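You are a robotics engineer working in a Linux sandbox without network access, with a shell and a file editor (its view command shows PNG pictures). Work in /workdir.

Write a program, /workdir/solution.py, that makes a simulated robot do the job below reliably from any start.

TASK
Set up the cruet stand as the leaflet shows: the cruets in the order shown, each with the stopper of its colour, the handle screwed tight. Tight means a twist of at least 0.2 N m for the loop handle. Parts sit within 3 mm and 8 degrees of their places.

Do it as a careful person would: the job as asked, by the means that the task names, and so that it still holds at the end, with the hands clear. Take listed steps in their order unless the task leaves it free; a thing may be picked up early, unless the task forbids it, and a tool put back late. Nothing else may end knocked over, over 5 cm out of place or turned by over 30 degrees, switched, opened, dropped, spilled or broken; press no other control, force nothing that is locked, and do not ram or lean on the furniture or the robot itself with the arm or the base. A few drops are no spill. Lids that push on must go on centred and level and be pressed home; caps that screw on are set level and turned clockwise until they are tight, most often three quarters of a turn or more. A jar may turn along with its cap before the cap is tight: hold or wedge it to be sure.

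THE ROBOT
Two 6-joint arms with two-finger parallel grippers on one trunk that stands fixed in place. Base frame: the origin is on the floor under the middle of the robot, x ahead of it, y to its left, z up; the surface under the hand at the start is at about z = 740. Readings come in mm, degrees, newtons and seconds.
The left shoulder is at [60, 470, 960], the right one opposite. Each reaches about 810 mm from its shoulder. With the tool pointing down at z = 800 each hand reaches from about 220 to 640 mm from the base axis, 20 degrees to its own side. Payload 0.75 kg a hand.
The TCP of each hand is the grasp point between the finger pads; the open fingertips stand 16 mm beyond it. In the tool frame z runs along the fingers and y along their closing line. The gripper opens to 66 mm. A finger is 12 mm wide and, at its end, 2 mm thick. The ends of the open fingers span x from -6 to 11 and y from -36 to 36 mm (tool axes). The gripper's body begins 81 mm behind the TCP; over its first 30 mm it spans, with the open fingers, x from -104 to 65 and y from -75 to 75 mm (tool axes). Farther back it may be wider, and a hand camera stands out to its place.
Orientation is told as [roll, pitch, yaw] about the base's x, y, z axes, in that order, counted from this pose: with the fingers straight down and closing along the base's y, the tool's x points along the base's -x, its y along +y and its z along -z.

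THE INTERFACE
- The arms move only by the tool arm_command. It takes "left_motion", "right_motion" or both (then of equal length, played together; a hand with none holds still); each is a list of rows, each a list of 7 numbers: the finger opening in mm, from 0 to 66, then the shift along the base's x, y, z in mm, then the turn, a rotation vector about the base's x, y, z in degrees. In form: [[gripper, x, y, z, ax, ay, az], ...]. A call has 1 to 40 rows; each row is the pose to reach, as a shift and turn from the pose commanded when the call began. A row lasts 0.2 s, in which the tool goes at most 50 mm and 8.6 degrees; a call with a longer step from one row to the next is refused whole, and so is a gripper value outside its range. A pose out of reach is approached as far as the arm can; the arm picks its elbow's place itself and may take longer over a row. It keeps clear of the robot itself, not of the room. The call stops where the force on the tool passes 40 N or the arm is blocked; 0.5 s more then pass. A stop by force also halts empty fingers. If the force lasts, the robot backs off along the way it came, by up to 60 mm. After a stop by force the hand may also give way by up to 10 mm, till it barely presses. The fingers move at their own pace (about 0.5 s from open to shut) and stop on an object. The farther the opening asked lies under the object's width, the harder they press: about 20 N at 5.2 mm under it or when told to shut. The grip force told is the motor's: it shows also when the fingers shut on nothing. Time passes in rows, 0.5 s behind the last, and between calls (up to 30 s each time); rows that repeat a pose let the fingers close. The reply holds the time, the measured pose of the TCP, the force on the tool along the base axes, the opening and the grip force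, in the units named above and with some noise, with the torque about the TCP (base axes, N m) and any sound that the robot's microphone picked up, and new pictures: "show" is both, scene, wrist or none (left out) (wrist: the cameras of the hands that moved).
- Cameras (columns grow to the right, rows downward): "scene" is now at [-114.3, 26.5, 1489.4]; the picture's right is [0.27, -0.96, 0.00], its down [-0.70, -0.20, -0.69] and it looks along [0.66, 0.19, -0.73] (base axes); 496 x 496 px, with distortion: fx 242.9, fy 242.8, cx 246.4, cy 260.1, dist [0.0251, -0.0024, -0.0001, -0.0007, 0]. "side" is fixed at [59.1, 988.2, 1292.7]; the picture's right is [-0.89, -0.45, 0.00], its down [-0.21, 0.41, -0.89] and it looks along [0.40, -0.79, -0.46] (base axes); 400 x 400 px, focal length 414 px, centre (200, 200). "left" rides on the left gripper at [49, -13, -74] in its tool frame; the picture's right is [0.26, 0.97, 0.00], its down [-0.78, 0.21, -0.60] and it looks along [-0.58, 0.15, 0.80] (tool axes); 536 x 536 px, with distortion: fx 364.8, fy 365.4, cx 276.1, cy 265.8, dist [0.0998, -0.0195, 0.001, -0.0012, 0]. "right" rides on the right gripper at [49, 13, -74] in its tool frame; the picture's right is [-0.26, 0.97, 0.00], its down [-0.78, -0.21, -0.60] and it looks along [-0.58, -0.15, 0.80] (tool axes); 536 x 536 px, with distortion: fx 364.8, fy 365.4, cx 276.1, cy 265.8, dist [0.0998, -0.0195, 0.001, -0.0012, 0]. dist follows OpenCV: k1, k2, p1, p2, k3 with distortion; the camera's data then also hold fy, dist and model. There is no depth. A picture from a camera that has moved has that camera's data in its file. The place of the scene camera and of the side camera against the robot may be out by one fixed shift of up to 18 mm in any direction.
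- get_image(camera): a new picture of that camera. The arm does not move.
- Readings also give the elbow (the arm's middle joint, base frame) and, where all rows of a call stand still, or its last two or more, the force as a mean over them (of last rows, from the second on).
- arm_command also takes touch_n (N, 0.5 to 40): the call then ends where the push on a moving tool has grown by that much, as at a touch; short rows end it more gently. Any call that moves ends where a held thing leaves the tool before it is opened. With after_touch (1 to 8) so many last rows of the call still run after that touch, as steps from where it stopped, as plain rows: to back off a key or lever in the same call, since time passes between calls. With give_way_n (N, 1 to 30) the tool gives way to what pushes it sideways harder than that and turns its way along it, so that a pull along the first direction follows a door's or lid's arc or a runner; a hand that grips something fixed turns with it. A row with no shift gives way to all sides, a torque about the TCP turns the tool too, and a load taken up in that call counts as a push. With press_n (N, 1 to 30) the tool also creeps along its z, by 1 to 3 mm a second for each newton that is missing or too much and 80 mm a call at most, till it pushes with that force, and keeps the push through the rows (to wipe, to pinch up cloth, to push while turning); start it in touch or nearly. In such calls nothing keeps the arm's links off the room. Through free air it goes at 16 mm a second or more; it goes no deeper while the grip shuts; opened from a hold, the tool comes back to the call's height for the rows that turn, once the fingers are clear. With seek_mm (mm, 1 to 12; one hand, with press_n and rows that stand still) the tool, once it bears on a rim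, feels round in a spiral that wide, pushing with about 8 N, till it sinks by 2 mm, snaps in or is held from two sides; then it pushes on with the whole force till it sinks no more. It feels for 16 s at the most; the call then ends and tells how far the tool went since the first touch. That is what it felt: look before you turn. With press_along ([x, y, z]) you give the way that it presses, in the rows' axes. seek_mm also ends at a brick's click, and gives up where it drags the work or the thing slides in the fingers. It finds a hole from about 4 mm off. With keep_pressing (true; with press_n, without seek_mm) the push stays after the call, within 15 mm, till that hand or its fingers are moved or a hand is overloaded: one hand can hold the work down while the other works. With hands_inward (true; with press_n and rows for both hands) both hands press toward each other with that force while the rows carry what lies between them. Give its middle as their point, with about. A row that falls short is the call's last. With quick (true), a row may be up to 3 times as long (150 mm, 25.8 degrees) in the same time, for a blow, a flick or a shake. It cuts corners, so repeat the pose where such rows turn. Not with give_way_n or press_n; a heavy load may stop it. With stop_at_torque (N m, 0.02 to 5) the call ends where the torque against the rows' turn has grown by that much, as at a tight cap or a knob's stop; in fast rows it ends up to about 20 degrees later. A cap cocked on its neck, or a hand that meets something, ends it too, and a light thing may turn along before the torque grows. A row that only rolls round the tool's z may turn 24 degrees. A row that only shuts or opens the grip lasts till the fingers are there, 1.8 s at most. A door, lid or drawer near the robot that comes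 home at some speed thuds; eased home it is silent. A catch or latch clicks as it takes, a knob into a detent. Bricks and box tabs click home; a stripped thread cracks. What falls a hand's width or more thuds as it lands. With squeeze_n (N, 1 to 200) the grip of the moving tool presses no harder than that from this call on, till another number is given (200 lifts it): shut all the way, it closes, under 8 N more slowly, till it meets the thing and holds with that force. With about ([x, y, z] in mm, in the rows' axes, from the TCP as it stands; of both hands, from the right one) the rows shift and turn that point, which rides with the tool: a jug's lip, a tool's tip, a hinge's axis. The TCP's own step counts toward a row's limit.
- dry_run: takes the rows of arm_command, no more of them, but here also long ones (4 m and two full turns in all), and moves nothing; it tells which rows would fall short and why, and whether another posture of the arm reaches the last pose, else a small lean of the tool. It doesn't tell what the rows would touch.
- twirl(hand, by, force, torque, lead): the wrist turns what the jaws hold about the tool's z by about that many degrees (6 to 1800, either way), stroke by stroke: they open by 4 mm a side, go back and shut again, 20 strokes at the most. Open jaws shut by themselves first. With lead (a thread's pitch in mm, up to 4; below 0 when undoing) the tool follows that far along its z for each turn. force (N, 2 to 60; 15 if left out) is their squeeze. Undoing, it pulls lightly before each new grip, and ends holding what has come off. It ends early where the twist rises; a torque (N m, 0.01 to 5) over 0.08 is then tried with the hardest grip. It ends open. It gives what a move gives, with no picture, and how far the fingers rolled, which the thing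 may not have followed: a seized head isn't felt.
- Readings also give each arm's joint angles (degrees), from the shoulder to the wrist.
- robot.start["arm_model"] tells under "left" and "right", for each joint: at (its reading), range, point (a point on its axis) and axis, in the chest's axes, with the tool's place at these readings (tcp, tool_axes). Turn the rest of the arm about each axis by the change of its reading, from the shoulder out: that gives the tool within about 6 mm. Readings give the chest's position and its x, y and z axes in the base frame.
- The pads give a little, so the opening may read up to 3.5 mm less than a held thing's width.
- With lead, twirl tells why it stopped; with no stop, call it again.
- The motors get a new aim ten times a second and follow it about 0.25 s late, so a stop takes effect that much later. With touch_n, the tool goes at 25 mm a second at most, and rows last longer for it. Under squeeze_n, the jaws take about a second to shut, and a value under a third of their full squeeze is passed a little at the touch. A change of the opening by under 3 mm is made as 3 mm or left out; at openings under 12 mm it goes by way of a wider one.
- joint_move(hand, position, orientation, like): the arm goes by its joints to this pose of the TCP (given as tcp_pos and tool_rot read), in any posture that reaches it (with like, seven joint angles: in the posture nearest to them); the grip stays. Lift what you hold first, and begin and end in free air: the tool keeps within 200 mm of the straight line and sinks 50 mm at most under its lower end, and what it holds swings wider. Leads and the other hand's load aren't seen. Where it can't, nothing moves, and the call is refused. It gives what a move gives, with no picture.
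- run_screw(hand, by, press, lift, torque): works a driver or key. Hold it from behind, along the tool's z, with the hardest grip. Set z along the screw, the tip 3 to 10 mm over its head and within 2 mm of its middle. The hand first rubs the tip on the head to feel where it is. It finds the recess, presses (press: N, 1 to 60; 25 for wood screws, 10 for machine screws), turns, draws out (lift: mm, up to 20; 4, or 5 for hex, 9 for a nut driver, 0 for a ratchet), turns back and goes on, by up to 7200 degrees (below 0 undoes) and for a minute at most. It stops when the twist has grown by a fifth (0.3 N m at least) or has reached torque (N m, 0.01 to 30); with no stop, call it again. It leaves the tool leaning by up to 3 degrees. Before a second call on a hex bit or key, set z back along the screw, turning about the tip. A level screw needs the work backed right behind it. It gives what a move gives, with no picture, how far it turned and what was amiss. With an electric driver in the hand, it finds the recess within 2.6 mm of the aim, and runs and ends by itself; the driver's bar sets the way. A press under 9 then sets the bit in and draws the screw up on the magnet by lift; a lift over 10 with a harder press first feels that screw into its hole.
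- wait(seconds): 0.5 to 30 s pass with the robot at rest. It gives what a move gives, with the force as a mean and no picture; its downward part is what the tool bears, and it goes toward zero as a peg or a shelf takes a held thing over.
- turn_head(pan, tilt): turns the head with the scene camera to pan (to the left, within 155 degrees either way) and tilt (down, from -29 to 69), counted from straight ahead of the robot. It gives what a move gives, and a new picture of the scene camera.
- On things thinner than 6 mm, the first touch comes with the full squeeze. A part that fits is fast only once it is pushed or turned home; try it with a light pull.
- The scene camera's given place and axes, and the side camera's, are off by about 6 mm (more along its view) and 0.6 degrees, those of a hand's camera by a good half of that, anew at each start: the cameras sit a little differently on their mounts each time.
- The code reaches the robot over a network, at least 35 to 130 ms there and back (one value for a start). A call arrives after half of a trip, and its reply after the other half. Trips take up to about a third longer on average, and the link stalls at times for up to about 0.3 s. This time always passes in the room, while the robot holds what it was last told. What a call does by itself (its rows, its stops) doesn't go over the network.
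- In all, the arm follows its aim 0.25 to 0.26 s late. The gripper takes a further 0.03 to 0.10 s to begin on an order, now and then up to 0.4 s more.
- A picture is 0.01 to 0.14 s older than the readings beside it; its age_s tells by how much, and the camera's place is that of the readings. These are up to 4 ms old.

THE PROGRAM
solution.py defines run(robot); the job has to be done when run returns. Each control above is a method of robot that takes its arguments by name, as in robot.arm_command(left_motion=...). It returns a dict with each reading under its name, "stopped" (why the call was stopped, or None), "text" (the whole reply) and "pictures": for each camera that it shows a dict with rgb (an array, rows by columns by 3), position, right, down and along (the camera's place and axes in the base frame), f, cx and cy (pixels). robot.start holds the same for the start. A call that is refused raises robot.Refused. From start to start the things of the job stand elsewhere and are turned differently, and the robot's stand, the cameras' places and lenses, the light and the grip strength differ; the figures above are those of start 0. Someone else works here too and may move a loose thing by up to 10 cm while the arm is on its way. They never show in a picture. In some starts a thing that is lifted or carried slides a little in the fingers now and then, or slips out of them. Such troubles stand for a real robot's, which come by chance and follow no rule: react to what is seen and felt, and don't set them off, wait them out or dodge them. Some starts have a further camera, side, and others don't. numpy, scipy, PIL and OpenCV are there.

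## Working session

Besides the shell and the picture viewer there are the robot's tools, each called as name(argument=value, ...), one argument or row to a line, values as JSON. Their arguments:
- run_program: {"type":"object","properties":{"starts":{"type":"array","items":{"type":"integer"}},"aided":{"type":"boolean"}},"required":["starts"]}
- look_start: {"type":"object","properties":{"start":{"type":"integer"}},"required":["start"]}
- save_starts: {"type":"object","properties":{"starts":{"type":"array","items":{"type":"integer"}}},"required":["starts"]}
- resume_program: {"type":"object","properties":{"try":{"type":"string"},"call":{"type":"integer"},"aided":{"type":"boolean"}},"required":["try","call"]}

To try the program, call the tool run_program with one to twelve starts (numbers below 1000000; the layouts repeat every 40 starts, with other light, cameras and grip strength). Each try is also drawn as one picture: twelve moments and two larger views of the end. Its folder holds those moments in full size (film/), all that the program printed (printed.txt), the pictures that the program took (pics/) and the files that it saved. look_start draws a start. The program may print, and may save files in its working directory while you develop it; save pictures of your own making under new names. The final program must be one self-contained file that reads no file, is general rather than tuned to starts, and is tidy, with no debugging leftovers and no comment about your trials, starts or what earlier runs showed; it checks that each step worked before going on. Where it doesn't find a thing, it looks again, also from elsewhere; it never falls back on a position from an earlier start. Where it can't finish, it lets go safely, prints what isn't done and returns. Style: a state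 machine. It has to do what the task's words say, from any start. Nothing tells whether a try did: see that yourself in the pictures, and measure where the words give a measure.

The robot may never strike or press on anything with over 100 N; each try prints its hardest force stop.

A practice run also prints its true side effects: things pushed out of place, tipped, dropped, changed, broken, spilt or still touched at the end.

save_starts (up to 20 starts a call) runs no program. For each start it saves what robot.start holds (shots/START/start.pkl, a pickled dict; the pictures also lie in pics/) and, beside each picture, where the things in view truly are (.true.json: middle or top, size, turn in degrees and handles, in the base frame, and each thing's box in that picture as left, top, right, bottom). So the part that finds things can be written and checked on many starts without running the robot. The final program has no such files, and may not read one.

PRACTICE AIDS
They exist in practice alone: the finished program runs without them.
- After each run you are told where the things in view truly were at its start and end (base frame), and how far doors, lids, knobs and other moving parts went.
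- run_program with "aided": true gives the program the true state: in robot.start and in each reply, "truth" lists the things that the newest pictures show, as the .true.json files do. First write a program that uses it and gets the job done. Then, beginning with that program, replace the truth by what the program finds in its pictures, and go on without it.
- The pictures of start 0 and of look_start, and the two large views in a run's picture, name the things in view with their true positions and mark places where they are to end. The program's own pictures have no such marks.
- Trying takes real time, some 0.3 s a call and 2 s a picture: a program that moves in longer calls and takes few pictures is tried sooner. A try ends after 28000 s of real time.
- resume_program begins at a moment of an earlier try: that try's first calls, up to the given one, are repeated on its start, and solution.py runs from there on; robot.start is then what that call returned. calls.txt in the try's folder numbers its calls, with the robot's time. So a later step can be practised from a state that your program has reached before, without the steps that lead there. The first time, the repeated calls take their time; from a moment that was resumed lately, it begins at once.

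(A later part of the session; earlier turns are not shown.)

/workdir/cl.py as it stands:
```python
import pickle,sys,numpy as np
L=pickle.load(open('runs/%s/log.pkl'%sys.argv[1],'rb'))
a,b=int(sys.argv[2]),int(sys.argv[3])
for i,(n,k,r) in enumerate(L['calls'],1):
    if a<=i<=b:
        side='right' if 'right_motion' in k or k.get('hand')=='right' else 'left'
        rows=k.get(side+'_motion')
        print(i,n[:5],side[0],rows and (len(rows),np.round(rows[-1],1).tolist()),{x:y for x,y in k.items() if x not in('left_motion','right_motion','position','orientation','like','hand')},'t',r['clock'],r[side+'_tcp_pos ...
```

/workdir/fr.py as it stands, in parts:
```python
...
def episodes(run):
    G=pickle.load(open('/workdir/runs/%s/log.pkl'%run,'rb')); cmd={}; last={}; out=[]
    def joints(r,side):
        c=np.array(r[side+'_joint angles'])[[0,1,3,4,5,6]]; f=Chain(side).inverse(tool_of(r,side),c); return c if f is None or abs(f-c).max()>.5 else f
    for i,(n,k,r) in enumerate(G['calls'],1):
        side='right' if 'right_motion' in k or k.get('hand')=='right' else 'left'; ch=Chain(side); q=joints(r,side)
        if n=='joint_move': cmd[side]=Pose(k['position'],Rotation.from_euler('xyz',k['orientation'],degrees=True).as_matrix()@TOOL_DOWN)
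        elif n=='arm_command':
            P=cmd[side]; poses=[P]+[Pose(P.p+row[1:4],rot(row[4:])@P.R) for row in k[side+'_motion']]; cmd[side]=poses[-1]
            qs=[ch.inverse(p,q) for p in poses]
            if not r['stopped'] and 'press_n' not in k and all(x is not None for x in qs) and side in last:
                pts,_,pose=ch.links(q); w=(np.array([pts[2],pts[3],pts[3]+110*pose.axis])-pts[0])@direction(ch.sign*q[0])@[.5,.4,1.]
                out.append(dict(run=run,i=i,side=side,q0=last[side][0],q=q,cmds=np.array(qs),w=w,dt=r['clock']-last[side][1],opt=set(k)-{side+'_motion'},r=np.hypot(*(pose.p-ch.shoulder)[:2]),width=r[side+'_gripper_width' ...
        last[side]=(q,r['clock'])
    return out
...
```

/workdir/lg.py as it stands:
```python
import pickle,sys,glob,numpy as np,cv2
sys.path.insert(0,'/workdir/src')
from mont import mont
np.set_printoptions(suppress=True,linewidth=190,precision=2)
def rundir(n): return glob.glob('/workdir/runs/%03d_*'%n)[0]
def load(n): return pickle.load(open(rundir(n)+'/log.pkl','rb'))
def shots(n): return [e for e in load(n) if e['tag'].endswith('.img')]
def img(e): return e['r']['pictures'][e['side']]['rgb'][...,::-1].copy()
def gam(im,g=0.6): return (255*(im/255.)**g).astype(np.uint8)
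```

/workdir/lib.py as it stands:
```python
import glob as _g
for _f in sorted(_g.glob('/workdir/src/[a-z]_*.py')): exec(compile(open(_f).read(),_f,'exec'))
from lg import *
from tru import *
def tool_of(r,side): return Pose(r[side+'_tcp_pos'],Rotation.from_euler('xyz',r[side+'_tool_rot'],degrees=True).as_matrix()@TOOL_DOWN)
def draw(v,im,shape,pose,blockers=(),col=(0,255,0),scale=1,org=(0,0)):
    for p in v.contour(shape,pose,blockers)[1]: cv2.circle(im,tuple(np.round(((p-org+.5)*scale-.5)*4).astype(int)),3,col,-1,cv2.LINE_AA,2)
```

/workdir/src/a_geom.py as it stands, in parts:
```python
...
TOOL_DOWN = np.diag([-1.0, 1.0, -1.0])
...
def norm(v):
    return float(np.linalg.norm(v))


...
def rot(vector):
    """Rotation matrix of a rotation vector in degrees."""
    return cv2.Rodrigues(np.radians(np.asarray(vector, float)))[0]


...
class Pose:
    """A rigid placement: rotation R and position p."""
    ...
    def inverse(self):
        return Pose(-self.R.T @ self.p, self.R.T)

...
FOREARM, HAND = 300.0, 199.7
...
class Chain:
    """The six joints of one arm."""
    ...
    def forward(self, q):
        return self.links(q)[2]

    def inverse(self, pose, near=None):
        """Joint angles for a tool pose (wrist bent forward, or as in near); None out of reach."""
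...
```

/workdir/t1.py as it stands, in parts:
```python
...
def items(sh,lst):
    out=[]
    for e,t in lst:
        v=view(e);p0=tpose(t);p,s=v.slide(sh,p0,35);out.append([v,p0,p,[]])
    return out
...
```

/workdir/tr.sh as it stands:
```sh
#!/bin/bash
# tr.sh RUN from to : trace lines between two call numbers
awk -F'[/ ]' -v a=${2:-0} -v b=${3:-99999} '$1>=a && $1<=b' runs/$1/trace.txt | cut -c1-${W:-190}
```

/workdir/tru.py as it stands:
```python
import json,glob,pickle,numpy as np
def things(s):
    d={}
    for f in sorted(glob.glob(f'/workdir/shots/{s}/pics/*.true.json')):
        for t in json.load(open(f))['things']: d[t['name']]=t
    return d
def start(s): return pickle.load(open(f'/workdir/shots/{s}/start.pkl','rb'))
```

```bash
cd /workdir && cat > fr2.py <<'E'
from lib import *
import sys
E=pickle.load(open('eps.pkl','rb'))
for run,a,b in (('022_start6',152,176),('022_start4',324,342),('022_start1',133,150)):
  for e in E:
    if e['run']==run and a<=e['i']<=b:
        c=e['cmds']; print(e['i'],len(c)-1,'w%d'%e['w'],'dcmd',(c[-1]-c[0])[:5],'dq',(e['q']-e['q0'])[:5],'err',(c[-1]-e['q'])[:5],'q3 %d'%e['q'][2])
E
python3 fr2.py
```

```text
152 14 w980 dcmd [ 12.8   28.71 -40.8   18.3   -6.52] dq [ 12.75  26.19 -39.67  17.87  -6.68] err [ 0.14 -0.11 -1.46  0.22  0.17] q3 41
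153 1 w981 dcmd [0. 0. 0. 0. 0.] dq [ 0.02  0.13 -0.26  0.17 -0.16] err [ 0.12 -0.24 -1.21  0.05  0.33] q3 41
154 4 w987 dcmd [ -0.25   2.21   8.55   0.12 -10.16] dq [-0.02  2.88  6.42  0.53 -8.88] err [-0.11 -0.91  0.93 -0.36 -0.95] q3 47
155 1 w987 dcmd [0. 0. 0. 0. 0.] dq [-0.02  0.02  0.05  0.02 -0.06] err [-0.08 -0.92  0.88 -0.38 -0.89] q3 47
156 3 w982 dcmd [ 0.29 -2.99  2.18 -1.02 -2.36] dq [ 0.02 -0.7   2.71 -1.08 -2.57] err [ 0.18 -3.21  0.36 -0.32 -0.68] q3 50
157 2 w983 dcmd [ 0.14 -0.   -0.73  0.    0.  ] dq [ 0.2  -0.14 -0.13 -0.46 -0.15] err [ 0.13 -3.07 -0.25  0.15 -0.54] q3 50
158 2 w985 dcmd [ 0.04  3.53 -0.11  0.    0.  ] dq [ 0.19  0.96 -0.23 -0.06 -0.14] err [-0.01 -0.51 -0.13  0.2  -0.39] q3 50
159 2 w983 dcmd [-0.43  0.    0.77  0.    0.  ] dq [-0.23  0.05  0.86  0.1  -0.31] err [-0.21 -0.56 -0.22  0.1  -0.08] q3 51
160 2 w983 dcmd [ 0.38 -3.17 -0.98  0.    0.  ] dq [ 0.09 -0.64 -0.35 -0.06 -0.1 ] err [ 0.09 -3.08 -0.84  0.15  0.02] q3 50
161 9 w985 dcmd [-0.48  5.09  1.73  1.18 -2.92] dq [-0.2   2.32  1.29  0.88 -2.89] err [-0.19 -0.31 -0.4   0.46 -0.01] q3 52
162 2 w988 dcmd [ 0.07 -2.83 -0.82  0.   -0.  ] dq [-0.04 -0.1  -0.77  0.45  0.18] err [-0.09 -3.04 -0.45  0.01 -0.19] q3 51
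163 2 w986 dcmd [-0.1   2.87  1.08  0.   -0.  ] dq [ 0.05  0.76  0.44 -0.19  0.2 ] err [-0.24 -0.92  0.19  0.2  -0.39] q3 51
164 2 w986 dcmd [-0.05 -3.3  -0.82  0.    0.  ] dq [-0.05 -1.18 -0.15 -0.17 -0.08] err [-0.24 -3.05 -0.48  0.37 -0.3 ] q3 51
165 2 w982 dcmd [0.2  3.34 0.67 0.   0.  ] dq [ 0.02  0.18  1.39  0.02 -0.47] err [-0.05  0.12 -1.2   0.35  0.16] q3 53
166 2 w987 dcmd [ 0.07  0.22 -1.42  0.   -0.  ] dq [-0.01  0.46 -1.35  0.2   0.2 ] err [ 0.02 -0.13 -1.27  0.15 -0.04] q3 51
167 1 w987 dcmd [0. 0. 0. 0. 0.] dq [-0.01 -0.02  0.08  0.23 -0.16] err [ 0.04 -0.11 -1.35 -0.09  0.12] q3 51
168 2 w987 dcmd [-0.29 -0.    0.96  0.    0.  ] dq [-0.02  0.24 -0.07  0.02  0.03] err [-0.23 -0.35 -0.32 -0.1   0.09] q3 51
169 2 w986 dcmd [-0.04 -3.28  0.51  0.    0.  ] dq [-0.04 -0.65  0.19 -0.06  0.45] err [-0.23 -2.98 -0.   -0.04 -0.36] q3 51
170 2 w987 dcmd [ 0.09  3.05 -0.74  0.   -0.  ] dq [ 0.02  0.65 -0.3  -0.44 -0.06] err [-0.15 -0.58 -0.44  0.4  -0.31] q3 51
171 2 w986 dcmd [ 0.31 -3.14  0.91  0.   -0.  ] dq [ 0.22 -0.56  0.05  0.12  0.21] err [-0.06 -3.17  0.42  0.28 -0.52] q3 51
172 2 w983 dcmd [-0.45  3.01  0.03  0.    0.  ] dq [-0.3   0.09  1.11  0.1  -0.59] err [-0.21 -0.24 -0.65  0.18  0.07] q3 52
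173 3 w983 dcmd [0. 0. 0. 0. 0.] dq [-0.13 -0.04  0.18  0.38 -0.13] err [-0.09 -0.2  -0.83 -0.2   0.2 ] q3 52
174 3 w983 dcmd [0. 0. 0. 0. 0.] dq [-0.    0.13 -0.15 -0.17  0.42] err [-0.09 -0.33 -0.69 -0.03 -0.22] q3 52
176 3 w982 dcmd [ 0.01 -1.05 -0.23 -0.08 -0.15] dq [-0.01  0.05 -0.01 -0.16  0.16] err [ 0.01 -1.53 -0.28  0.14 -0.21] q3 52
324 21 w440 dcmd [-51.33 -59.08  74.    -1.4   14.24] dq [-51.21 -58.06  73.34  -1.26  14.01] err [-0.1  -1.5  -0.22 -0.13  0.35] q3 107
325 27 w1014 dcmd [ 70.57  52.02 -64.64 -11.68 -38.17] dq [ 70.2   51.94 -66.48 -11.74 -36.02] err [ 0.22 -2.35  2.18 -0.12 -1.72] q3 33
326 1 w1017 dcmd [ 0.    1.05 -1.6   0.    0.18] dq [ 0.04  0.36 -0.48  0.12 -0.63] err [ 0.18 -1.66  1.06 -0.24 -0.91] q3 33
327 5 w1011 dcmd [ 0.07  1.15  8.46 -0.78 -9.49] dq [ 0.02  0.59  8.78 -0.68 -9.72] err [ 0.24 -1.1   0.74 -0.34 -0.68] q3 42
328 1 w1010 dcmd [0. 0. 0. 0. 0.] dq [ 0.01 -0.14  0.44 -0.03 -0.29] err [ 0.22 -0.96  0.31 -0.31 -0.39] q3 42
329 4 w1012 dcmd [ 0.18  1.33  0.19 -0.62 -1.08] dq [ 0.    2.06 -0.64 -0.34 -0.25] err [ 0.39 -1.69  1.14 -0.58 -1.21] q3 41
330 2 w1013 dcmd [ 0.12  0.39 -1.    0.    0.  ] dq [ 0.14  0.03  0.   -0.54 -0.64] err [ 0.38 -1.33  0.14 -0.04 -0.57] q3 41
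331 2 w1013 dcmd [ 0.09  0.03  0.79  0.   -0.  ] dq [ 0.    0.49 -0.23  0.45  0.27] err [ 0.47 -1.79  1.17 -0.49 -0.84] q3 41
332 2 w1011 dcmd [-0.03 -3.11  0.38  0.    0.  ] dq [-0.03 -1.04  0.97  0.17 -0.6 ] err [ 0.46 -3.86  0.58 -0.67 -0.24] q3 42
333 8 w1013 dcmd [ 0.08  5.41  0.23 -0.71 -2.71] dq [ 0.15  3.42 -0.52 -0.87 -1.47] err [ 0.39 -1.87  1.33 -0.51 -1.48] q3 42
334 2 w1022 dcmd [-0.24 -2.76 -1.15  0.    0.  ] dq [-0.01 -0.05 -2.5  -0.04  0.29] err [ 0.16 -4.57  2.68 -0.47 -1.77] q3 39
335 2 w1021 dcmd [-0.07  0.1   0.17  0.    0.23] dq [ 0.02 -0.1   0.18 -0.06 -0.17] err [ 0.08 -4.38  2.67 -0.41 -1.37] q3 39
336 2 w1019 dcmd [-0.07 -0.08  0.17  0.    0.  ] dq [-0.04  0.1   0.43  0.01  0.19] err [ 0.05 -4.55  2.41 -0.41 -1.56] q3 40
337 2 w1019 dcmd [ 0.11  0.08 -0.11  0.    0.02] dq [ 0.01 -0.19  0.18 -0.11 -0.07] err [ 0.14 -4.28  2.12 -0.3  -1.47] q3 40
338 2 w1019 dcmd [ 0.16 -0.05  0.09 -0.   -0.  ] dq [ 0.01 -0.02 -0.03  0.18  0.02] err [ 0.29 -4.31  2.24 -0.49 -1.49] q3 40
339 1 w1019 dcmd [ 0.    0.16 -1.01  0.    0.  ] dq [ 0.    0.05 -0.03  0.15 -0.17] err [ 0.29 -4.21  1.26 -0.64 -1.32] q3 40
340 2 w1017 dcmd [-0.3  -0.24  1.14  0.    0.  ] dq [-0.25 -0.5   1.1   0.17 -0.44] err [ 0.23 -3.95  1.3  -0.81 -0.89] q3 41
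341 2 w1013 dcmd [ 0.41 -0.03  0.51  0.    0.  ] dq [ 0.14 -0.39  1.49 -0.04 -0.7 ] err [ 0.5  -3.59  0.32 -0.77 -0.19] q3 42
342 3 w1013 dcmd [0. 0. 0. 0. 0.] dq [ 0.19 -0.11 -0.18 -0.74  0.48] err [ 0.31 -3.48  0.5  -0.03 -0.67] q3 42
133 19 w1010 dcmd [ 26.76  30.29 -46.87  30.31   1.43] dq [ 26.49  29.15 -49.54  30.29   3.3 ] err [ 0.24 -1.61  1.76  0.16 -1.45] q3 29
134 1 w1013 dcmd [ 0.    0.31 -1.18 -0.    0.49] dq [ 0.02  0.55 -0.04  0.04 -0.41] err [ 0.21 -1.85  0.62  0.11 -0.55] q3 29
135 4 w1008 dcmd [  0.06  -0.19  12.52   0.19 -12.86] dq [  0.27  -1.49  12.53   0.27 -12.53] err [ 0.01 -0.56  0.61  0.04 -0.87] q3 41
136 1 w1008 dcmd [0. 0. 0. 0. 0.] dq [ 0.01  0.1  -0.15 -0.02  0.15] err [ 0.   -0.66  0.77  0.06 -1.02] q3 41
137 5 w1009 dcmd [-0.49  1.26  1.25  0.05 -1.96] dq [-0.42  1.17  1.72  0.2  -2.49] err [-0.08 -0.57  0.3  -0.09 -0.5 ] q3 43
138 2 w1010 dcmd [ 0.48 -0.   -0.72  0.   -0.  ] dq [ 0.34  0.15 -0.25 -0.23  0.09] err [ 0.07 -0.72 -0.17  0.14 -0.6 ] q3 42
139 8 w1010 dcmd [-0.42  1.84  2.26  0.16 -3.3 ] dq [-0.32  1.63  2.08  0.65 -3.38] err [-0.03 -0.51  0.01 -0.35 -0.52] q3 44
140 2 w1013 dcmd [ 0.39  0.09 -1.04  0.    0.  ] dq [ 0.33  0.17 -0.82 -0.54 -0.07] err [ 0.03 -0.58 -0.21  0.19 -0.44] q3 44
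141 2 w1010 dcmd [-0.42 -2.92  1.12  0.    0.  ] dq [-0.27 -0.23  0.72  0.03 -0.09] err [-0.12 -3.27  0.19  0.15 -0.35] q3 44
142 2 w1011 dcmd [ 0.44 -0.   -0.74  0.    0.  ] dq [ 0.33 -0.09 -0.4   0.21  0.11] err [-0.   -3.18 -0.15 -0.06 -0.45] q3 44
143 2 w1009 dcmd [-0.53  3.05  0.81  0.   -0.  ] dq [-0.48  0.1   0.95  0.08 -0.24] err [-0.04 -0.23 -0.29 -0.14 -0.21] q3 45
144 2 w1009 dcmd [ 0.53  0.03 -1.18  0.    0.  ] dq [ 0.29  0.01 -0.17 -0.04 -0.04] err [ 0.2  -0.22 -1.31 -0.09 -0.16] q3 45
145 1 w1009 dcmd [0. 0. 0. 0. 0.] dq [ 0.01 -0.03  0.08  0.01 -0.15] err [ 0.2  -0.19 -1.39 -0.1  -0.01] q3 45
146 2 w1010 dcmd [-0.32 -1.04 -0.24  0.    0.  ] dq [ 0.01 -0.05 -0.07 -0.33 -0.3 ] err [-0.13 -1.17 -1.57  0.23  0.28] q3 45
147 3 w1012 dcmd [0. 0. 0. 0. 0.] dq [-0.03  0.09 -0.82  0.32  0.34] err [-0.1  -1.26 -0.75 -0.09 -0.06] q3 44
148 4 w1009 dcmd [ 0.   -4.19 -2.96 -0.5   5.87] dq [ 0.01 -1.94 -2.37 -0.48  5.19] err [-0.11 -3.51 -1.34 -0.11  0.62] q3 42
149 1 w1009 dcmd [0. 0. 0. 0. 0.] dq [ 0.02 -0.06  0.02 -0.01 -0.06] err [-0.13 -3.45 -1.36 -0.11  0.68] q3 42
150 6 w1005 dcmd [  0.     2.04 -11.91  -0.17  13.03] dq [  0.01  -1.63 -10.57  -0.2   12.7 ] err [-0.14  0.23 -2.71 -0.07  1.01] q3 31
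```

```bash
cd /workdir && cat > fr3.py <<'E'
from lib import *
import sys
run,a,b=sys.argv[1],int(sys.argv[2]),int(sys.argv[3])
G=pickle.load(open('/workdir/runs/%s/log.pkl'%run,'rb')); cmd={}; lastt=0
for i,(n,k,r) in enumerate(G['calls'],1):
    side='right' if 'right_motion' in k or k.get('hand')=='right' else 'left'; ch=Chain(side); q=np.array(r[side+'_joint angles'])[[0,1,3,4,5,6]]
    if n=='joint_move': cmd[side]=Pose(k['position'],Rotation.from_euler('xyz',k['orientation'],degrees=True).as_matrix()@TOOL_DOWN); rows=[]
    else: rows=k[side+'_motion']; P=cmd[side]; cmd[side]=Pose(P.p+rows[-1][1:4],rot(rows[-1][4:])@P.R)
    c=ch.inverse(cmd[side],q)
    if a<=i<=b:
        T=tool_of(r,side); F=ch.forward(q); span=lambda P:norm(P.p-HAND*P.axis-ch.shoulder)
        print(i,side[0],len(rows),'dt%.1f'%(r['clock']-lastt),'q',q,'err',c is not None and c-q,'span %.1f cmd %.1f tcp %.1f'%(span(F),span(cmd[side]),span(T)),[l for l in r['text'].split('\n') if ':' not in l[:30] and 'joints allow' not in l])
    lastt=r['clock']
E
python3 fr3.py 022_start4 318 346 | cut -c1-250;  python3 fr3.py 022_start4 366 376 | cut -c1-330
```

```text
318 r 0 dt1.0 q [56.5 50.8 50.8  2.4 49.1 -3.9] err [ 0.02 -0.07  0.07  0.   -0.03 -0.01] span 570.3 cmd 570.2 tcp 570.2 []
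319 r 3 dt1.2 q [56.5 51.  50.8  2.4 49.2 -3.9] err [ 0.02 -1.74 -0.23 -0.01 -0.18  0.03] span 570.3 cmd 570.7 tcp 570.0 []
320 r 5 dt1.7 q [56.5 49.  46.4  2.  56.  -3.6] err [ 0.02 -3.15 -0.85  0.03  0.16  0.12] span 577.8 cmd 579.1 tcp 577.5 []
321 r 3 dt1.4 q [56.5 49.  46.   2.  56.2 -3.6] err [ 0.02 -3.15 -0.45  0.03 -0.04  0.12] span 578.4 cmd 579.1 tcp 578.3 []
322 r 1 dt0.8 q [56.5 49.  46.   2.  56.2 -3.6] err [ 0.02 -3.15 -0.45  0.03 -0.04  0.12] span 578.4 cmd 579.1 tcp 578.2 []
323 r 5 dt1.9 q [56.5 49.6 34.1  1.9 68.1 -3.3] err [ 0.02 -0.66 -0.68 -0.03 -0.05  0.15] span 594.0 cmd 594.7 tcp 593.8 []
324 r 21 dt4.9 q [  5.3  -8.5 107.5   0.7  82.    5.6] err [-0.12 -1.63 -0.08 -0.23  0.29  0.16] span 404.7 cmd 405.1 tcp 404.2 []
325 l 27 dt6.0 q [72.  58.9 33.8 -5.2 61.2 14.7] err [ 0.17 -2.43  2.19 -0.03 -1.64 -0.03] span 594.3 cmd 591.9 tcp 594.3 []
326 l 1 dt0.8 q [72.  59.4 33.  -4.9 60.8 14.7] err [ 0.17 -1.88  1.39 -0.33 -1.06 -0.03] span 595.1 cmd 593.7 tcp 594.8 []
327 l 5 dt1.9 q [72.  59.8 42.2 -5.7 50.9 15.6] err [ 0.24 -1.14  0.65 -0.31 -0.65  0.43] span 584.1 cmd 583.1 tcp 584.2 []
328 l 1 dt0.8 q [72.  59.8 42.3 -5.7 50.8 15.6] err [ 0.24 -1.14  0.55 -0.31 -0.55  0.43] span 583.9 cmd 583.1 tcp 583.6 []
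329 l 4 dt1.6 q [72.  61.8 41.8 -6.  50.4 17.2] err [ 0.42 -1.81  1.25 -0.63 -1.23  0.52] span 584.6 cmd 582.9 tcp 584.5 []
330 l 2 dt1.0 q [72.2 61.8 41.7 -6.5 49.9 17.7] err [ 0.34 -1.42  0.35 -0.13 -0.73  0.02] span 584.8 cmd 584.3 tcp 584.5 []
331 l 2 dt1.0 q [72.2 62.2 41.6 -6.2 50.1 17.3] err [ 0.43 -1.79  1.24 -0.43 -0.93  0.42] span 584.9 cmd 583.1 tcp 584.8 []
332 l 2 dt1.0 q [72.2 61.3 42.3 -6.  49.7 17.3] err [ 0.4  -4.01  0.92 -0.63 -0.53  0.42] span 583.9 cmd 582.6 tcp 583.4 []
333 l 8 dt3.6 q [72.3 64.7 42.  -6.8 48.1 17.9] err [ 0.38 -2.    1.45 -0.53 -1.64  0.43] span 584.3 cmd 582.3 tcp 584.2 []
334 l 2 dt1.0 q [72.3 64.6 39.5 -6.9 48.3 17.9] err [ 0.14 -4.65  2.8  -0.43 -1.84  0.43] span 587.7 cmd 583.9 tcp 587.5 []
335 l 2 dt1.0 q [72.3 64.6 39.5 -6.9 48.3 17.9] err [ 0.07 -4.56  2.97 -0.43 -1.61  0.43] span 587.7 cmd 583.7 tcp 587.3 []
336 l 2 dt1.0 q [72.3 64.5 40.2 -7.  48.2 18.2] err [ 0.01 -4.53  2.44 -0.33 -1.51  0.13] span 586.8 cmd 583.4 tcp 586.7 []
337 l 2 dt1.0 q [72.3 64.5 40.1 -7.  48.4 18.3] err [ 0.12 -4.45  2.43 -0.33 -1.7   0.03] span 586.9 cmd 583.6 tcp 586.5 []
338 l 2 dt1.0 q [72.3 64.5 40.1 -6.8 48.4 17.9] err [ 0.27 -4.5   2.52 -0.53 -1.7   0.43] span 586.9 cmd 583.5 tcp 586.5 []
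339 l 1 dt1.0 q [72.3 64.4 40.2 -6.7 48.1 17.9] err [ 0.27 -4.25  1.41 -0.63 -1.4   0.43] span 586.8 cmd 584.9 tcp 586.6 []
340 l 2 dt1.1 q [72.  64.  41.2 -6.5 47.7 17.6] err [ 0.27 -4.08  1.55 -0.83 -1.    0.73] span 585.4 cmd 583.3 tcp 585.1 []
341 l 2 dt1.0 q [72.2 63.6 42.8 -6.6 47.  17.9] err [ 0.48 -3.71  0.46 -0.73 -0.3   0.43] span 583.2 cmd 582.5 tcp 583.0 []
342 l 3 dt1.4 q [72.4 63.5 42.5 -7.2 47.5 18.3] err [ 0.28 -3.61  0.76 -0.13 -0.8   0.03] span 583.6 cmd 582.5 tcp 583.3 []
343 l 4 dt1.4 q [72.4 60.4 41.7 -6.  51.8 17.2] err [ 0.28 -3.89  0.18 -0.41 -0.16  0.05] span 584.8 cmd 584.5 tcp 584.6 []
344 l 1 dt0.8 q [72.4 60.3 41.7 -6.  51.8 17.2] err [ 0.28 -3.79  0.18 -0.41 -0.16  0.05] span 584.8 cmd 584.5 tcp 584.4 []
345 l 6 dt2.2 q [72.3 57.  35.4 -5.3 61.8 15.9] err [ 0.38 -3.87 -0.06 -0.2  -0.19 -0.19] span 592.6 cmd 592.7 tcp 592.2 []
346 l 14 dt3.5 q [ 33.3  26.8  73.6  22.8  59.9 -47.7] err [-0.01 -3.43  0.91  0.53 -0.4  -0.34] span 518.6 cmd 516.1 tcp 518.2 []
366 l 1 dt0.8 q [ 33.4  29.4  81.4  26.7  49.3 -53.4] err [ 0.02 -2.71 -0.25  0.34 -0.17 -0.44] span 496.1 cmd 496.8 tcp 495.7 []
367 l 5 dt1.8 q [ 33.4  26.   76.   23.8  57.6 -49. ] err [ 0.02 -2.51 -1.07  0.25  0.36  0.1 ] span 511.9 cmd 514.9 tcp 511.8 []
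368 l 17 dt4.1 q [  5.1  -8.5 107.2   1.6  82.1   5.8] err [-0.22 -1.91  0.68 -0.11 -0.22  0.3 ] span 405.9 cmd 403.2 tcp 405.3 []
369 r 32 dt7.0 q [ 60.   -7.6 151.6 -66.8  32.  -66.9] err [ 0.31 -0.88 -0.    1.51  0.2  -2.  ] span 205.9 cmd 205.9 tcp 205.4 []
370 r 1 dt0.8 q [ 60.3  -7.6 151.7 -67.1  32.  -66.9] err [ 0.01 -0.88 -0.1   1.26  0.2  -1.29] span 205.4 cmd 205.9 tcp 204.8 []
371 r 4 dt1.2 q [ 60.5   2.2 153.3 -89.1  30.4 -41.8] err [ -0.08   7.14   1.04 -14.78   1.31  15.79] span 197.4 cmd 192.2 tcp 197.0 ["right hand out of reach, approached as far as the arm can: row 2 (row 2: the arm would meet the robot's body; short by 5.0 mm and 0.0 degrees)"]
372 r 1 dt0.8 q [ 60.5  -2.1 153.3 -76.3  32.  -56.4] err [ -0.08   5.35   1.04 -14.12  -0.29  16.03] span 197.4 cmd 192.2 tcp 196.6 []
373 r 10 dt2.2 q [ 60.6   1.2 154.7 -86.4  30.2 -45.1] err [  0.14  12.5    0.93 -25.69   3.12  28.17] span 190.4 cmd 185.7 tcp 190.0 ["right hand out of reach, approached as far as the arm can: row 7 (row 7: the arm would meet the robot's body; short by 6.0 mm and 1.0 degrees)"]
374 r 0 dt0.8 q [ 60.6   1.2 154.7 -86.4  30.1 -45.3] err [-0.03 -0.03  0.07  0.01  0.05  0.16] span 190.4 cmd 190.0 tcp 190.1 []
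375 r 0 dt0.9 q [ 60.6   1.2 154.7 -86.4  30.1 -45.3] err [-0.03 -0.02  0.06  0.21  0.01 -0.1 ] span 190.4 cmd 190.1 tcp 190.0 []
376 r 3 dt1.2 q [ 60.6   1.3 154.7 -86.4  30.1 -45. ] err [-0.   -0.73 -0.23  0.16 -0.03 -0.29] span 190.4 cmd 191.5 tcp 190.0 []
```

```bash
cd /workdir && python3 cl.py 022_start4 325 346 | cut -c1-200; python3 - <<'E'
import pickle,re,glob,collections
C=collections.Counter()
for f in sorted(glob.glob('/workdir/runs/02[12]_*/log.pkl')):
    G=pickle.load(open(f,'rb'))
    for i,(n,k,r) in enumerate(G['calls'],1):
        for l in r['text'].split('\n'):
            if not re.match(r'(clock|left_|right_|chest|head pan|left joints|right joints|truth)',l): C[(f[14:24],re.sub(r'[-\d.]+','#',l)[:150])]+=1
for k,v in C.items():
    if 'picture' not in k[1] and 'camera' not in k[1]: print(v,k)
E
```

```text
325 arm_c l (27, [66.0, -72.8, -608.9, -106.3, -22.8, -50.2, -64.2]) {} t 516.8 [284.1, -167.2, 871.6] F [-4.5, 16.7, -0.5] M [-0.06, 0.01, 0.0] w 66.0 0.1 q6 14.7  
326 arm_c l (1, [66.0, 1.0, -3.1, -1.7, -0.4, -0.1, 0.0]) {'show': 'wrist'} t 517.6 [284.1, -170.4, 871.6] F [-1.5, 4.4, 1.7] M [0.23, 0.02, -0.01] w 66.0 0.1 q6 14.7  
327 arm_c l (5, [66.0, -1.7, 3.6, -55.7, 0.1, -0.0, 0.1]) {} t 519.5 [282.9, -166.7, 820.6] F [1.2, -4.6, 2.5] M [0.21, 0.07, 0.01] w 66.0 0.1 q6 15.6  
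328 arm_c l (1, [66.0, 0.0, 0.0, 0.0, 0.0, 0.0, 0.0]) {'show': 'wrist'} t 520.3 [282.6, -166.2, 819.8] F [0.1, -2.9, 1.9] M [0.25, 0.07, -0.01] w 66.0 0.0 q6 15.6  
329 arm_c l (4, [40.0, -0.9, 0.4, -15.1, 0.2, 0.3, 1.1]) {} t 521.9 [282.8, -164.2, 800.4] F [0.0, 1.8, 2.0] M [0.23, 0.12, 0.04] w 40.0 0.0 q6 17.2  
330 arm_c l (2, [40.0, -0.4, -3.5, 2.1, -0.6, -0.2, -0.1]) {} t 522.9 [283.1, -166.2, 801.2] F [-3.8, 13.0, 1.6] M [0.14, 0.05, 0.01] w 40.0 0.0 q6 17.7  
331 arm_c l (2, [40.0, -2.0, 2.9, -5.7, 0.8, 0.2, -0.1]) {} t 523.9 [281.6, -165.4, 796.5] F [-1.7, 4.2, 1.2] M [-0.1, -0.04, 0.01] w 40.0 0.1 q6 17.3  
332 arm_c l (2, [40.0, 2.0, -5.2, 34.3, -2.6, -0.8, 0.0]) {} t 524.9 [281.5, -166.0, 803.2] F [5.2, -17.5, -3.5] M [0.23, 0.02, 0.02] w 40.0 0.0 q6 17.3  
333 arm_c l (8, [40.0, -1.8, 6.1, -60.8, 2.9, 0.6, -0.0]) {'touch_n': 16} t 528.5 [280.6, -162.8, 769.0] F [-4.4, 13.8, 3.2] M [0.16, 0.08, 0.02] w 40.0 0.0 q6 17.9  
334 arm_c l (2, [40.0, 6.4, -10.9, 40.6, -3.7, -1.2, 0.2]) {} t 529.5 [284.1, -172.7, 785.7] F [-0.7, 3.8, -3.6] M [-0.22, -0.06, 0.01] w 40.0 0.0 q6 17.9  
335 arm_c l (2, [40.0, 0.3, 1.8, -2.7, 0.5, 0.1, 0.1]) {} t 530.5 [284.0, -172.8, 786.0] F [6.0, -16.1, -3.3] M [0.07, 0.03, 0.0] w 40.0 0.0 q6 17.9  
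336 arm_c l (2, [40.0, 0.6, 0.8, -0.3, 0.1, 0.0, 0.1]) {} t 531.5 [283.6, -170.0, 781.6] F [-0.3, -2.1, -3.5] M [-0.24, -0.03, -0.05] w 40.0 0.1 q6 18.2  
337 arm_c l (2, [40.0, -1.2, -0.6, -0.3, -0.0, -0.0, -0.1]) {} t 532.5 [283.7, -170.0, 782.8] F [-2.1, 4.6, -3.2] M [-0.18, -0.01, -0.02] w 40.0 0.2 q6 18.3  
338 arm_c l (2, [40.0, -1.8, -0.4, 0.0, 0.0, 0.0, -0.2]) {} t 533.5 [283.2, -170.3, 783.2] F [2.4, -6.0, -3.3] M [-0.12, -0.02, 0.0] w 40.0 0.0 q6 17.9  
339 arm_c l (1, [40.0, 1.1, -3.6, 5.1, -0.8, -0.3, -0.0]) {'show': 'wrist'} t 534.5 [282.9, -170.9, 783.0] F [2.0, -5.1, -2.4] M [0.24, 0.03, -0.01] w 40.0 0.0 q6 17.9  
340 arm_c l (2, [40.0, 2.2, 5.1, -5.0, 0.9, 0.3, 0.3]) {} t 535.6 [284.5, -168.2, 782.2] F [4.7, -17.9, -3.5] M [0.12, -0.04, 0.03] w 40.0 0.0 q6 17.6  
341 arm_c l (2, [40.0, -5.3, 0.4, -3.2, 0.5, 0.1, -0.4]) {} t 536.6 [281.8, -165.6, 778.0] F [5.6, -18.1, -4.6] M [0.21, 0.12, 0.02] w 40.0 0.0 q6 17.9  
342 arm_c l (3, [0.0, 0.0, 0.0, 0.0, 0.0, 0.0, 0.0]) {} t 538.0 [281.5, -165.5, 780.0] F [-1.1, 4.0, 0.4] M [-0.24, -0.08, -0.04] w 19.4 33.0 q6 18.3  
343 arm_c l (4, [0.0, -1.7, 1.9, 40.9, 0.2, 0.3, -0.2]) {} t 539.4 [279.2, -165.3, 815.1] F [2.0, -7.7, -4.7] M [-0.21, -0.08, -0.02] w 19.2 33.0 q6 17.2  
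344 arm_c l (1, [0.0, 0.0, 0.0, 0.0, 0.0, 0.0, 0.0]) {'show': 'wrist'} t 540.2 [279.2, -165.4, 815.6] F [3.2, -7.5, -4.2] M [-0.22, -0.06, -0.02] w 19.2 32.7 q6 17.2  
345 arm_c l (6, [0.0, -2.0, 4.1, 68.0, 0.1, 0.1, -0.2]) {} t 542.4 [279.3, -164.3, 882.4] F [0.8, -0.9, -4.3] M [-0.16, -0.09, 0.01] w 19.2 33.1 q6 15.9  
346 arm_c l (14, [0.0, 205.2, 281.0, 72.4, -0.2, -2.3, -14.5]) {} t 545.9 [485.3, 109.8, 971.6] F [8.8, -7.0, 0.2] M [0.05, 0.04, 0.0] w 19.2 32.9 q6 -47.7  
12 ('021_start0', "stopped in row # (left hand): the force on the tool changed by as much as was asked; the commanded pose now lies on the row's line, as far along as th")
1 ('021_start0', 'stopped in row # (left hand): the torque grew by the amount asked; the commanded pose is now the measured one')
10 ('022_start1', "stopped in row # (left hand): the force on the tool changed by as much as was asked; the commanded pose now lies on the row's line, as far along as th")
1 ('022_start1', "stopped in row # (right hand): the force on the tool changed by as much as was asked; the commanded pose now lies on the row's line, as far along as t")
5 ('022_start4', "stopped in row # (left hand): the force on the tool changed by as much as was asked; the commanded pose now lies on the row's line, as far along as th")
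1 ('022_start4', 'stopped in row # (right hand): the held thing left the tool; the commanded pose is now the measured one')
3 ('022_start4', "stopped in row # (right hand): the force on the tool changed by as much as was asked; the commanded pose now lies on the row's line, as far along as t")
26 ('022_start4', "right hand out of reach, approached as far as the arm can: row # (row #: the arm would meet the robot's body; short by # mm and # degrees)")
13 ('022_start5', "stopped in row # (left hand): the force on the tool changed by as much as was asked; the commanded pose now lies on the row's line, as far along as th")
3 ('022_start5', 'the left tool went since the first touch: [#, #, #]')
3 ('022_start5', 'stopped in row # (left hand): it sank and bears again, or is held from two sides; the commanded pose is now the measured one')
1 ('022_start5', 'stopped in row # (left hand): the held thing left the tool; the commanded pose is now the measured one')
5 ('022_start5', "stopped in row # (right hand): the force on the tool changed by as much as was asked; the commanded pose now lies on the row's line, as far along as t")
1 ('022_start5', 'stopped in row # (left hand): the torque grew by the amount asked; the commanded pose is now the measured one')
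3 ('022_start6', "stopped in row # (left hand): the force on the tool changed by as much as was asked; the commanded pose now lies on the row's line, as far along as th")
1 ('022_start6', "stopped in row # (right hand): the force on the tool changed by as much as was asked; the commanded pose now lies on the row's line, as far along as t")
```

```bash
cd /workdir && W=150; export W; ./tr.sh 022_start1 207 251 | grep -v "held.*\[-\?0\.[0-9]* *-\?0\.[0-9]* *-\?0\.[0-9]* *-\?0" ; ./tr.sh 022_start1 370 408| grep -v "held.*\[-\?0\.[0-9]* *-\?0\.[0-9]* *-\?0\.[0-9]* *-\?0"; echo; ./tr.sh 022_start5 120 160;  python3 cl.py 022_start1 222 229 | cut -c1-220; python3 cl.py 022_start1 378 386 | cut -c1-220
```

```text
208/53    held green cruet 0.48 0.89 [ 0.1 -0.5  0.  -0.6  0.1 -0. ]
209/53 -- carry T[413, 19] y169 t1 z842
210/53 -- insert T[511, 183] y169 t0 z858
214/55    held green cruet 0.46 0.89 [ 0.  0. -0.  0. -0.  0.]
221/55    entry green cruet [ 1.4 -1.  41.9]
225/55    down green cruet 0.64
227/55    pressed green cruet 1.08
228/56    held green cruet 0.48 0.83 [ 1.9 -0.9 -2.2  1.3  0.7 -0.1]
228/56    in green cruet [ 6.7 -4.3 -1. ] 0.67
228/56 !! SETBACK the green cruet did not go home
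228/56    after T[515, 181] y166 t4 z755 None False stand T[535, 223] y104 t0 z740 ([532.9 230.9 740.2] 17.58)
228/56 -- recover T[515, 181] y166 t4 z755
232/57    held green cruet 0.51 0.86 [-1.6  2.   1.3  1.8  0.9 -0.2]
232/57 -- carry T[515, 182] y165 t4 z834
233/57 -- insert T[511, 183] y166 t2 z859
237/59    held green cruet 0.53 0.86 [ 0.2 -0.1  0.  -0.2 -0.3  0. ]
240/59    entry green cruet [-0.1 -0.4 38.4]
242/59    down green cruet -0.09
244/59    pressed green cruet 0.27
245/60    held green cruet 0.56 0.73 [-3.8  2.9  1.6  4.2  4.9  0.3]
245/60    in green cruet [-1.4  2.2  2. ] 4.64
251/61    after T[511, 184] y159 t0 z756 [509.6 191.4 805.5] True stand T[535, 223] y104 t0 z740 ([532.7 231.1 740.2] 16.19)
251/61 == MOVE yellow cruet right 8 15 cost 6.67 from [ 402.  -199.5  790. ]  to [416. -48. 740.] False T[398, -206] y20 t0 z740
371/87 -- carry T[404, 95] y-111 t1 z843
372/87 -- insert T[512, 184] y-51 t1 z934
374/88    held green stopper 0.48 0.88 [ 0.1  0.1 -0.2  0.5  0.  -0. ]
376/89    held green stopper 0.44 0.87 [ 0.1  0.  -0.2  0.6  0.  -0. ]
380/89    entry green stopper [-0.2 -0.4 17.2]
382/89    down green stopper 0.05
384/89    pressed green stopper 0.30
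385/90    held green stopper 0.42 0.70 [-0.2  0.3  0.1  3.3  3.1 -0.1]
385/90    in green stopper [ 6.2 -2.8 -0.4] 2.79
385/90 !! SETBACK the green stopper did not go home
385/90    after T[517, 180] y-53 t2 z832 None False stand T[535, 223] y104 t0 z740 ([532.9 230.6 740.2] 16.04)
385/90 -- recover T[517, 180] y-53 t2 z832
389/91 -- carry T[515, 181] y-53 t3 z897
390/91 -- insert T[513, 183] y-68 t1 z936
397/93    entry green stopper [ 0.2  0.2 14.8]
399/93    down green stopper -0.11
401/93    pressed green stopper 0.36
402/94    held green stopper 0.41 0.67 [ 0.   0.4  0.1  3.   1.5 -0.1]
402/94    in green stopper [ 2.6 -1.9  0.5] 1.91
408/95    after T[513, 182] y-67 t0 z832 [512.7 188.2 851.2] True stand T[535, 223] y104 t0 z740 ([534.6 229.  740.2] 17.59)
408/95 == MOVE yellow stopper right 28 345 cost 8.17 from [ 613.  -193.1  760. ]  to [420.  28. 740.] False T[608, -201] y-135 t0 z740

120/35    held frame 0.52 0.49 [-0.4 -0.5 -0.5 -0.3 -0.1 -0.2]
121/35 -- carry T[334, 237] y-120 t1 z840
122/35 -- insert T[427, 109] y93 t0 z884
124/36    held frame 0.57 0.49 [-0.   0.1 -0.   0.1 -0.  -0. ]
126/37    held frame 0.56 0.49 [ 0.  0.  0. -0.  0.  0.]
128/37    entry frame [ 0.4 -0.4 38.9]
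132/37    down frame 17.90
134/37    pressed frame 17.78
136/37    sought frame 7.44
137/38    held frame 0.36 0.48 [-0.   1.   1.2  3.5 -0.5  0.7]
137/38    in frame [0.5 0.4 8.4] 2.91
137/38 !! SETBACK the frame did not go home
137/38    after T[427, 108] y92 t4 z785 None False stand T[427, 108] y2 t0 z740 ([426.4 107.8 740.1] 2.68)
137/38 -- recover T[427, 108] y92 t4 z785
141/39    held frame 0.57 0.48 [-0.  -0.2 -0.4  1.4  0.7 -0.5]
141/39 -- carry T[427, 108] y92 t4 z899
142/39 -- insert T[427, 109] y92 t0 z888
144/40    held frame 0.56 0.48 [-0.  0.  0.  0.  0. -0.]
146/41    held frame 0.56 0.48 [-0. -0. -0. -0.  0. -0.]
149/41    entry frame [-0.5 -0.  39.8]
151/41    down frame 0.14
153/41    pressed frame 0.06
154/42    held frame 0.49 0.47 [ 0.  -0.  -0.   0.5 -0.   0.1]
154/42    in frame [ 0.8 -0.2  0.1] 0.20
160/43    after T[426, 109] y92 t0 z782 [425.5 108.7 791.9] True stand T[425, 109] y2 t0 z740 ([425.5 108.6 740.1] 2.01)
160/43 == MOVE blue cruet left 8 0 cost 0.08 from [498.  348.2 790. ]  to None None T[500, 348] y-28 t0 z740
222 arm_c l (21, [0.0, -3.5, 5.1, -75.1, 1.3, 3.1, 0.2]) {'touch_n': 10} t 329.1 [509.8, 178.4, 885.5] F [0.1, 0.6, -1.9] M [-0.04, -0.14, 0.01] w 20.1 33.1 q6 -15.0 stopped in row 1 (left hand): the force  
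223 joint l None {} t 329.9 [509.2, 178.6, 882.2] F [1.0, -0.4, 1.6] M [0.04, 0.1, 0.01] w 20.1 32.5 q6 -15.0  
224 arm_c l (19, [0.0, 2.2, 2.0, -46.1, -0.3, 0.1, 0.1]) {'touch_n': 14} t 334.2 [512.6, 179.0, 845.3] F [-6.7, 4.3, -0.8] M [-0.08, -0.23, -0.01] w 20.1 33.1 q6 -15.8 stopped in row 19 (left hand): the force 
225 joint l None {} t 335.0 [512.4, 178.9, 845.0] F [-0.2, 1.3, 6.1] M [-0.02, -0.05, 0.03] w 20.1 33.0 q6 -15.8  
226 arm_c l (8, [0.0, 3.4, -2.3, 13.5, -0.9, -1.3, 0.1]) {'press_n': 8, 'press_along': [0, 0, -1]} t 337.1 [515.4, 176.9, 845.6] F [3.8, -3.1, 9.0] M [0.07, 0.14, -0.04] w 19.7 32.6 q6 -15.8  
227 joint l None {} t 337.9 [515.4, 176.9, 845.5] F [-2.6, 2.9, 9.6] M [-0.11, -0.06, 0.02] w 19.7 32.9 q6 -15.8  
228 arm_c l (1, [0.0, 3.6, -2.2, 13.8, -0.9, -1.4, 0.0]) {'show': 'wrist'} t 338.6 [515.5, 176.6, 845.7] F [5.2, -3.9, 4.8] M [0.11, 0.32, -0.01] w 19.7 32.9 q6 -15.8  
229 joint l None {} t 339.5 [515.5, 176.5, 845.6] F [-1.5, 1.1, 8.4] M [-0.03, -0.01, 0.0] w 19.7 33.3 q6 -15.7  
378 arm_c l (2, [0.0, 0.9, -5.6, 4.2, -0.4, -0.6, -0.5]) {} t 544.9 [509.3, 181.6, 886.5] F [-4.9, 2.6, 0.9] M [0.13, 0.1, -0.01] w 19.4 33.1 q6 -18.9  
379 arm_c l (2, [0.0, -1.1, 5.2, -4.2, 0.4, 0.6, 0.4]) {} t 545.8 [510.0, 182.7, 886.0] F [0.0, -0.5, 2.5] M [-0.01, 0.07, 0.05] w 19.4 33.2 q6 -18.5  
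380 arm_c l (2, [0.0, -1.7, -1.9, -0.4, 0.0, 0.1, -0.3]) {} t 546.8 [509.4, 182.3, 885.8] F [0.4, -0.2, 1.9] M [0.0, -0.05, -0.04] w 19.4 32.8 q6 -18.6  
381 arm_c l (11, [0.0, 0.2, -0.4, -23.6, 0.2, -0.0, -0.2]) {'touch_n': 10} t 549.8 [511.5, 181.0, 868.8] F [-1.2, 1.1, 1.8] M [-0.03, -0.15, 0.02] w 19.4 32.7 q6 -19.0 stopped in row 11 (left hand): the force 
382 joint l None {} t 550.6 [511.4, 181.0, 868.7] F [-1.5, 1.3, 5.0] M [-0.02, -0.02, 0.0] w 19.4 32.8 q6 -19.1  
383 arm_c l (8, [0.0, 3.0, -1.8, 13.3, -0.9, -1.3, 0.0]) {'press_n': 8, 'press_along': [0, 0, -1]} t 552.7 [515.1, 178.9, 869.1] F [2.9, -2.1, 10.1] M [0.16, 0.32, -0.01] w 19.0 33.1 q6 -19.3  
384 joint l None {} t 553.5 [515.0, 178.9, 869.0] F [-2.6, 0.4, 8.8] M [0.09, 0.05, 0.0] w 19.0 33.1 q6 -19.3  
385 arm_c l (1, [0.0, 3.0, -1.8, 13.4, -0.8, -1.4, 0.0]) {'show': 'wrist'} t 554.2 [514.8, 179.1, 869.2] F [3.7, -2.4, 2.9] M [0.17, 0.2, 0.0] w 19.0 32.5 q6 -19.3  
386 joint l None {} t 555.2 [514.4, 179.1, 868.9] F [-1.7, 0.5, 6.4] M [0.03, 0.08, -0.04] w 19.0 33.1 q6 -19.3  
```

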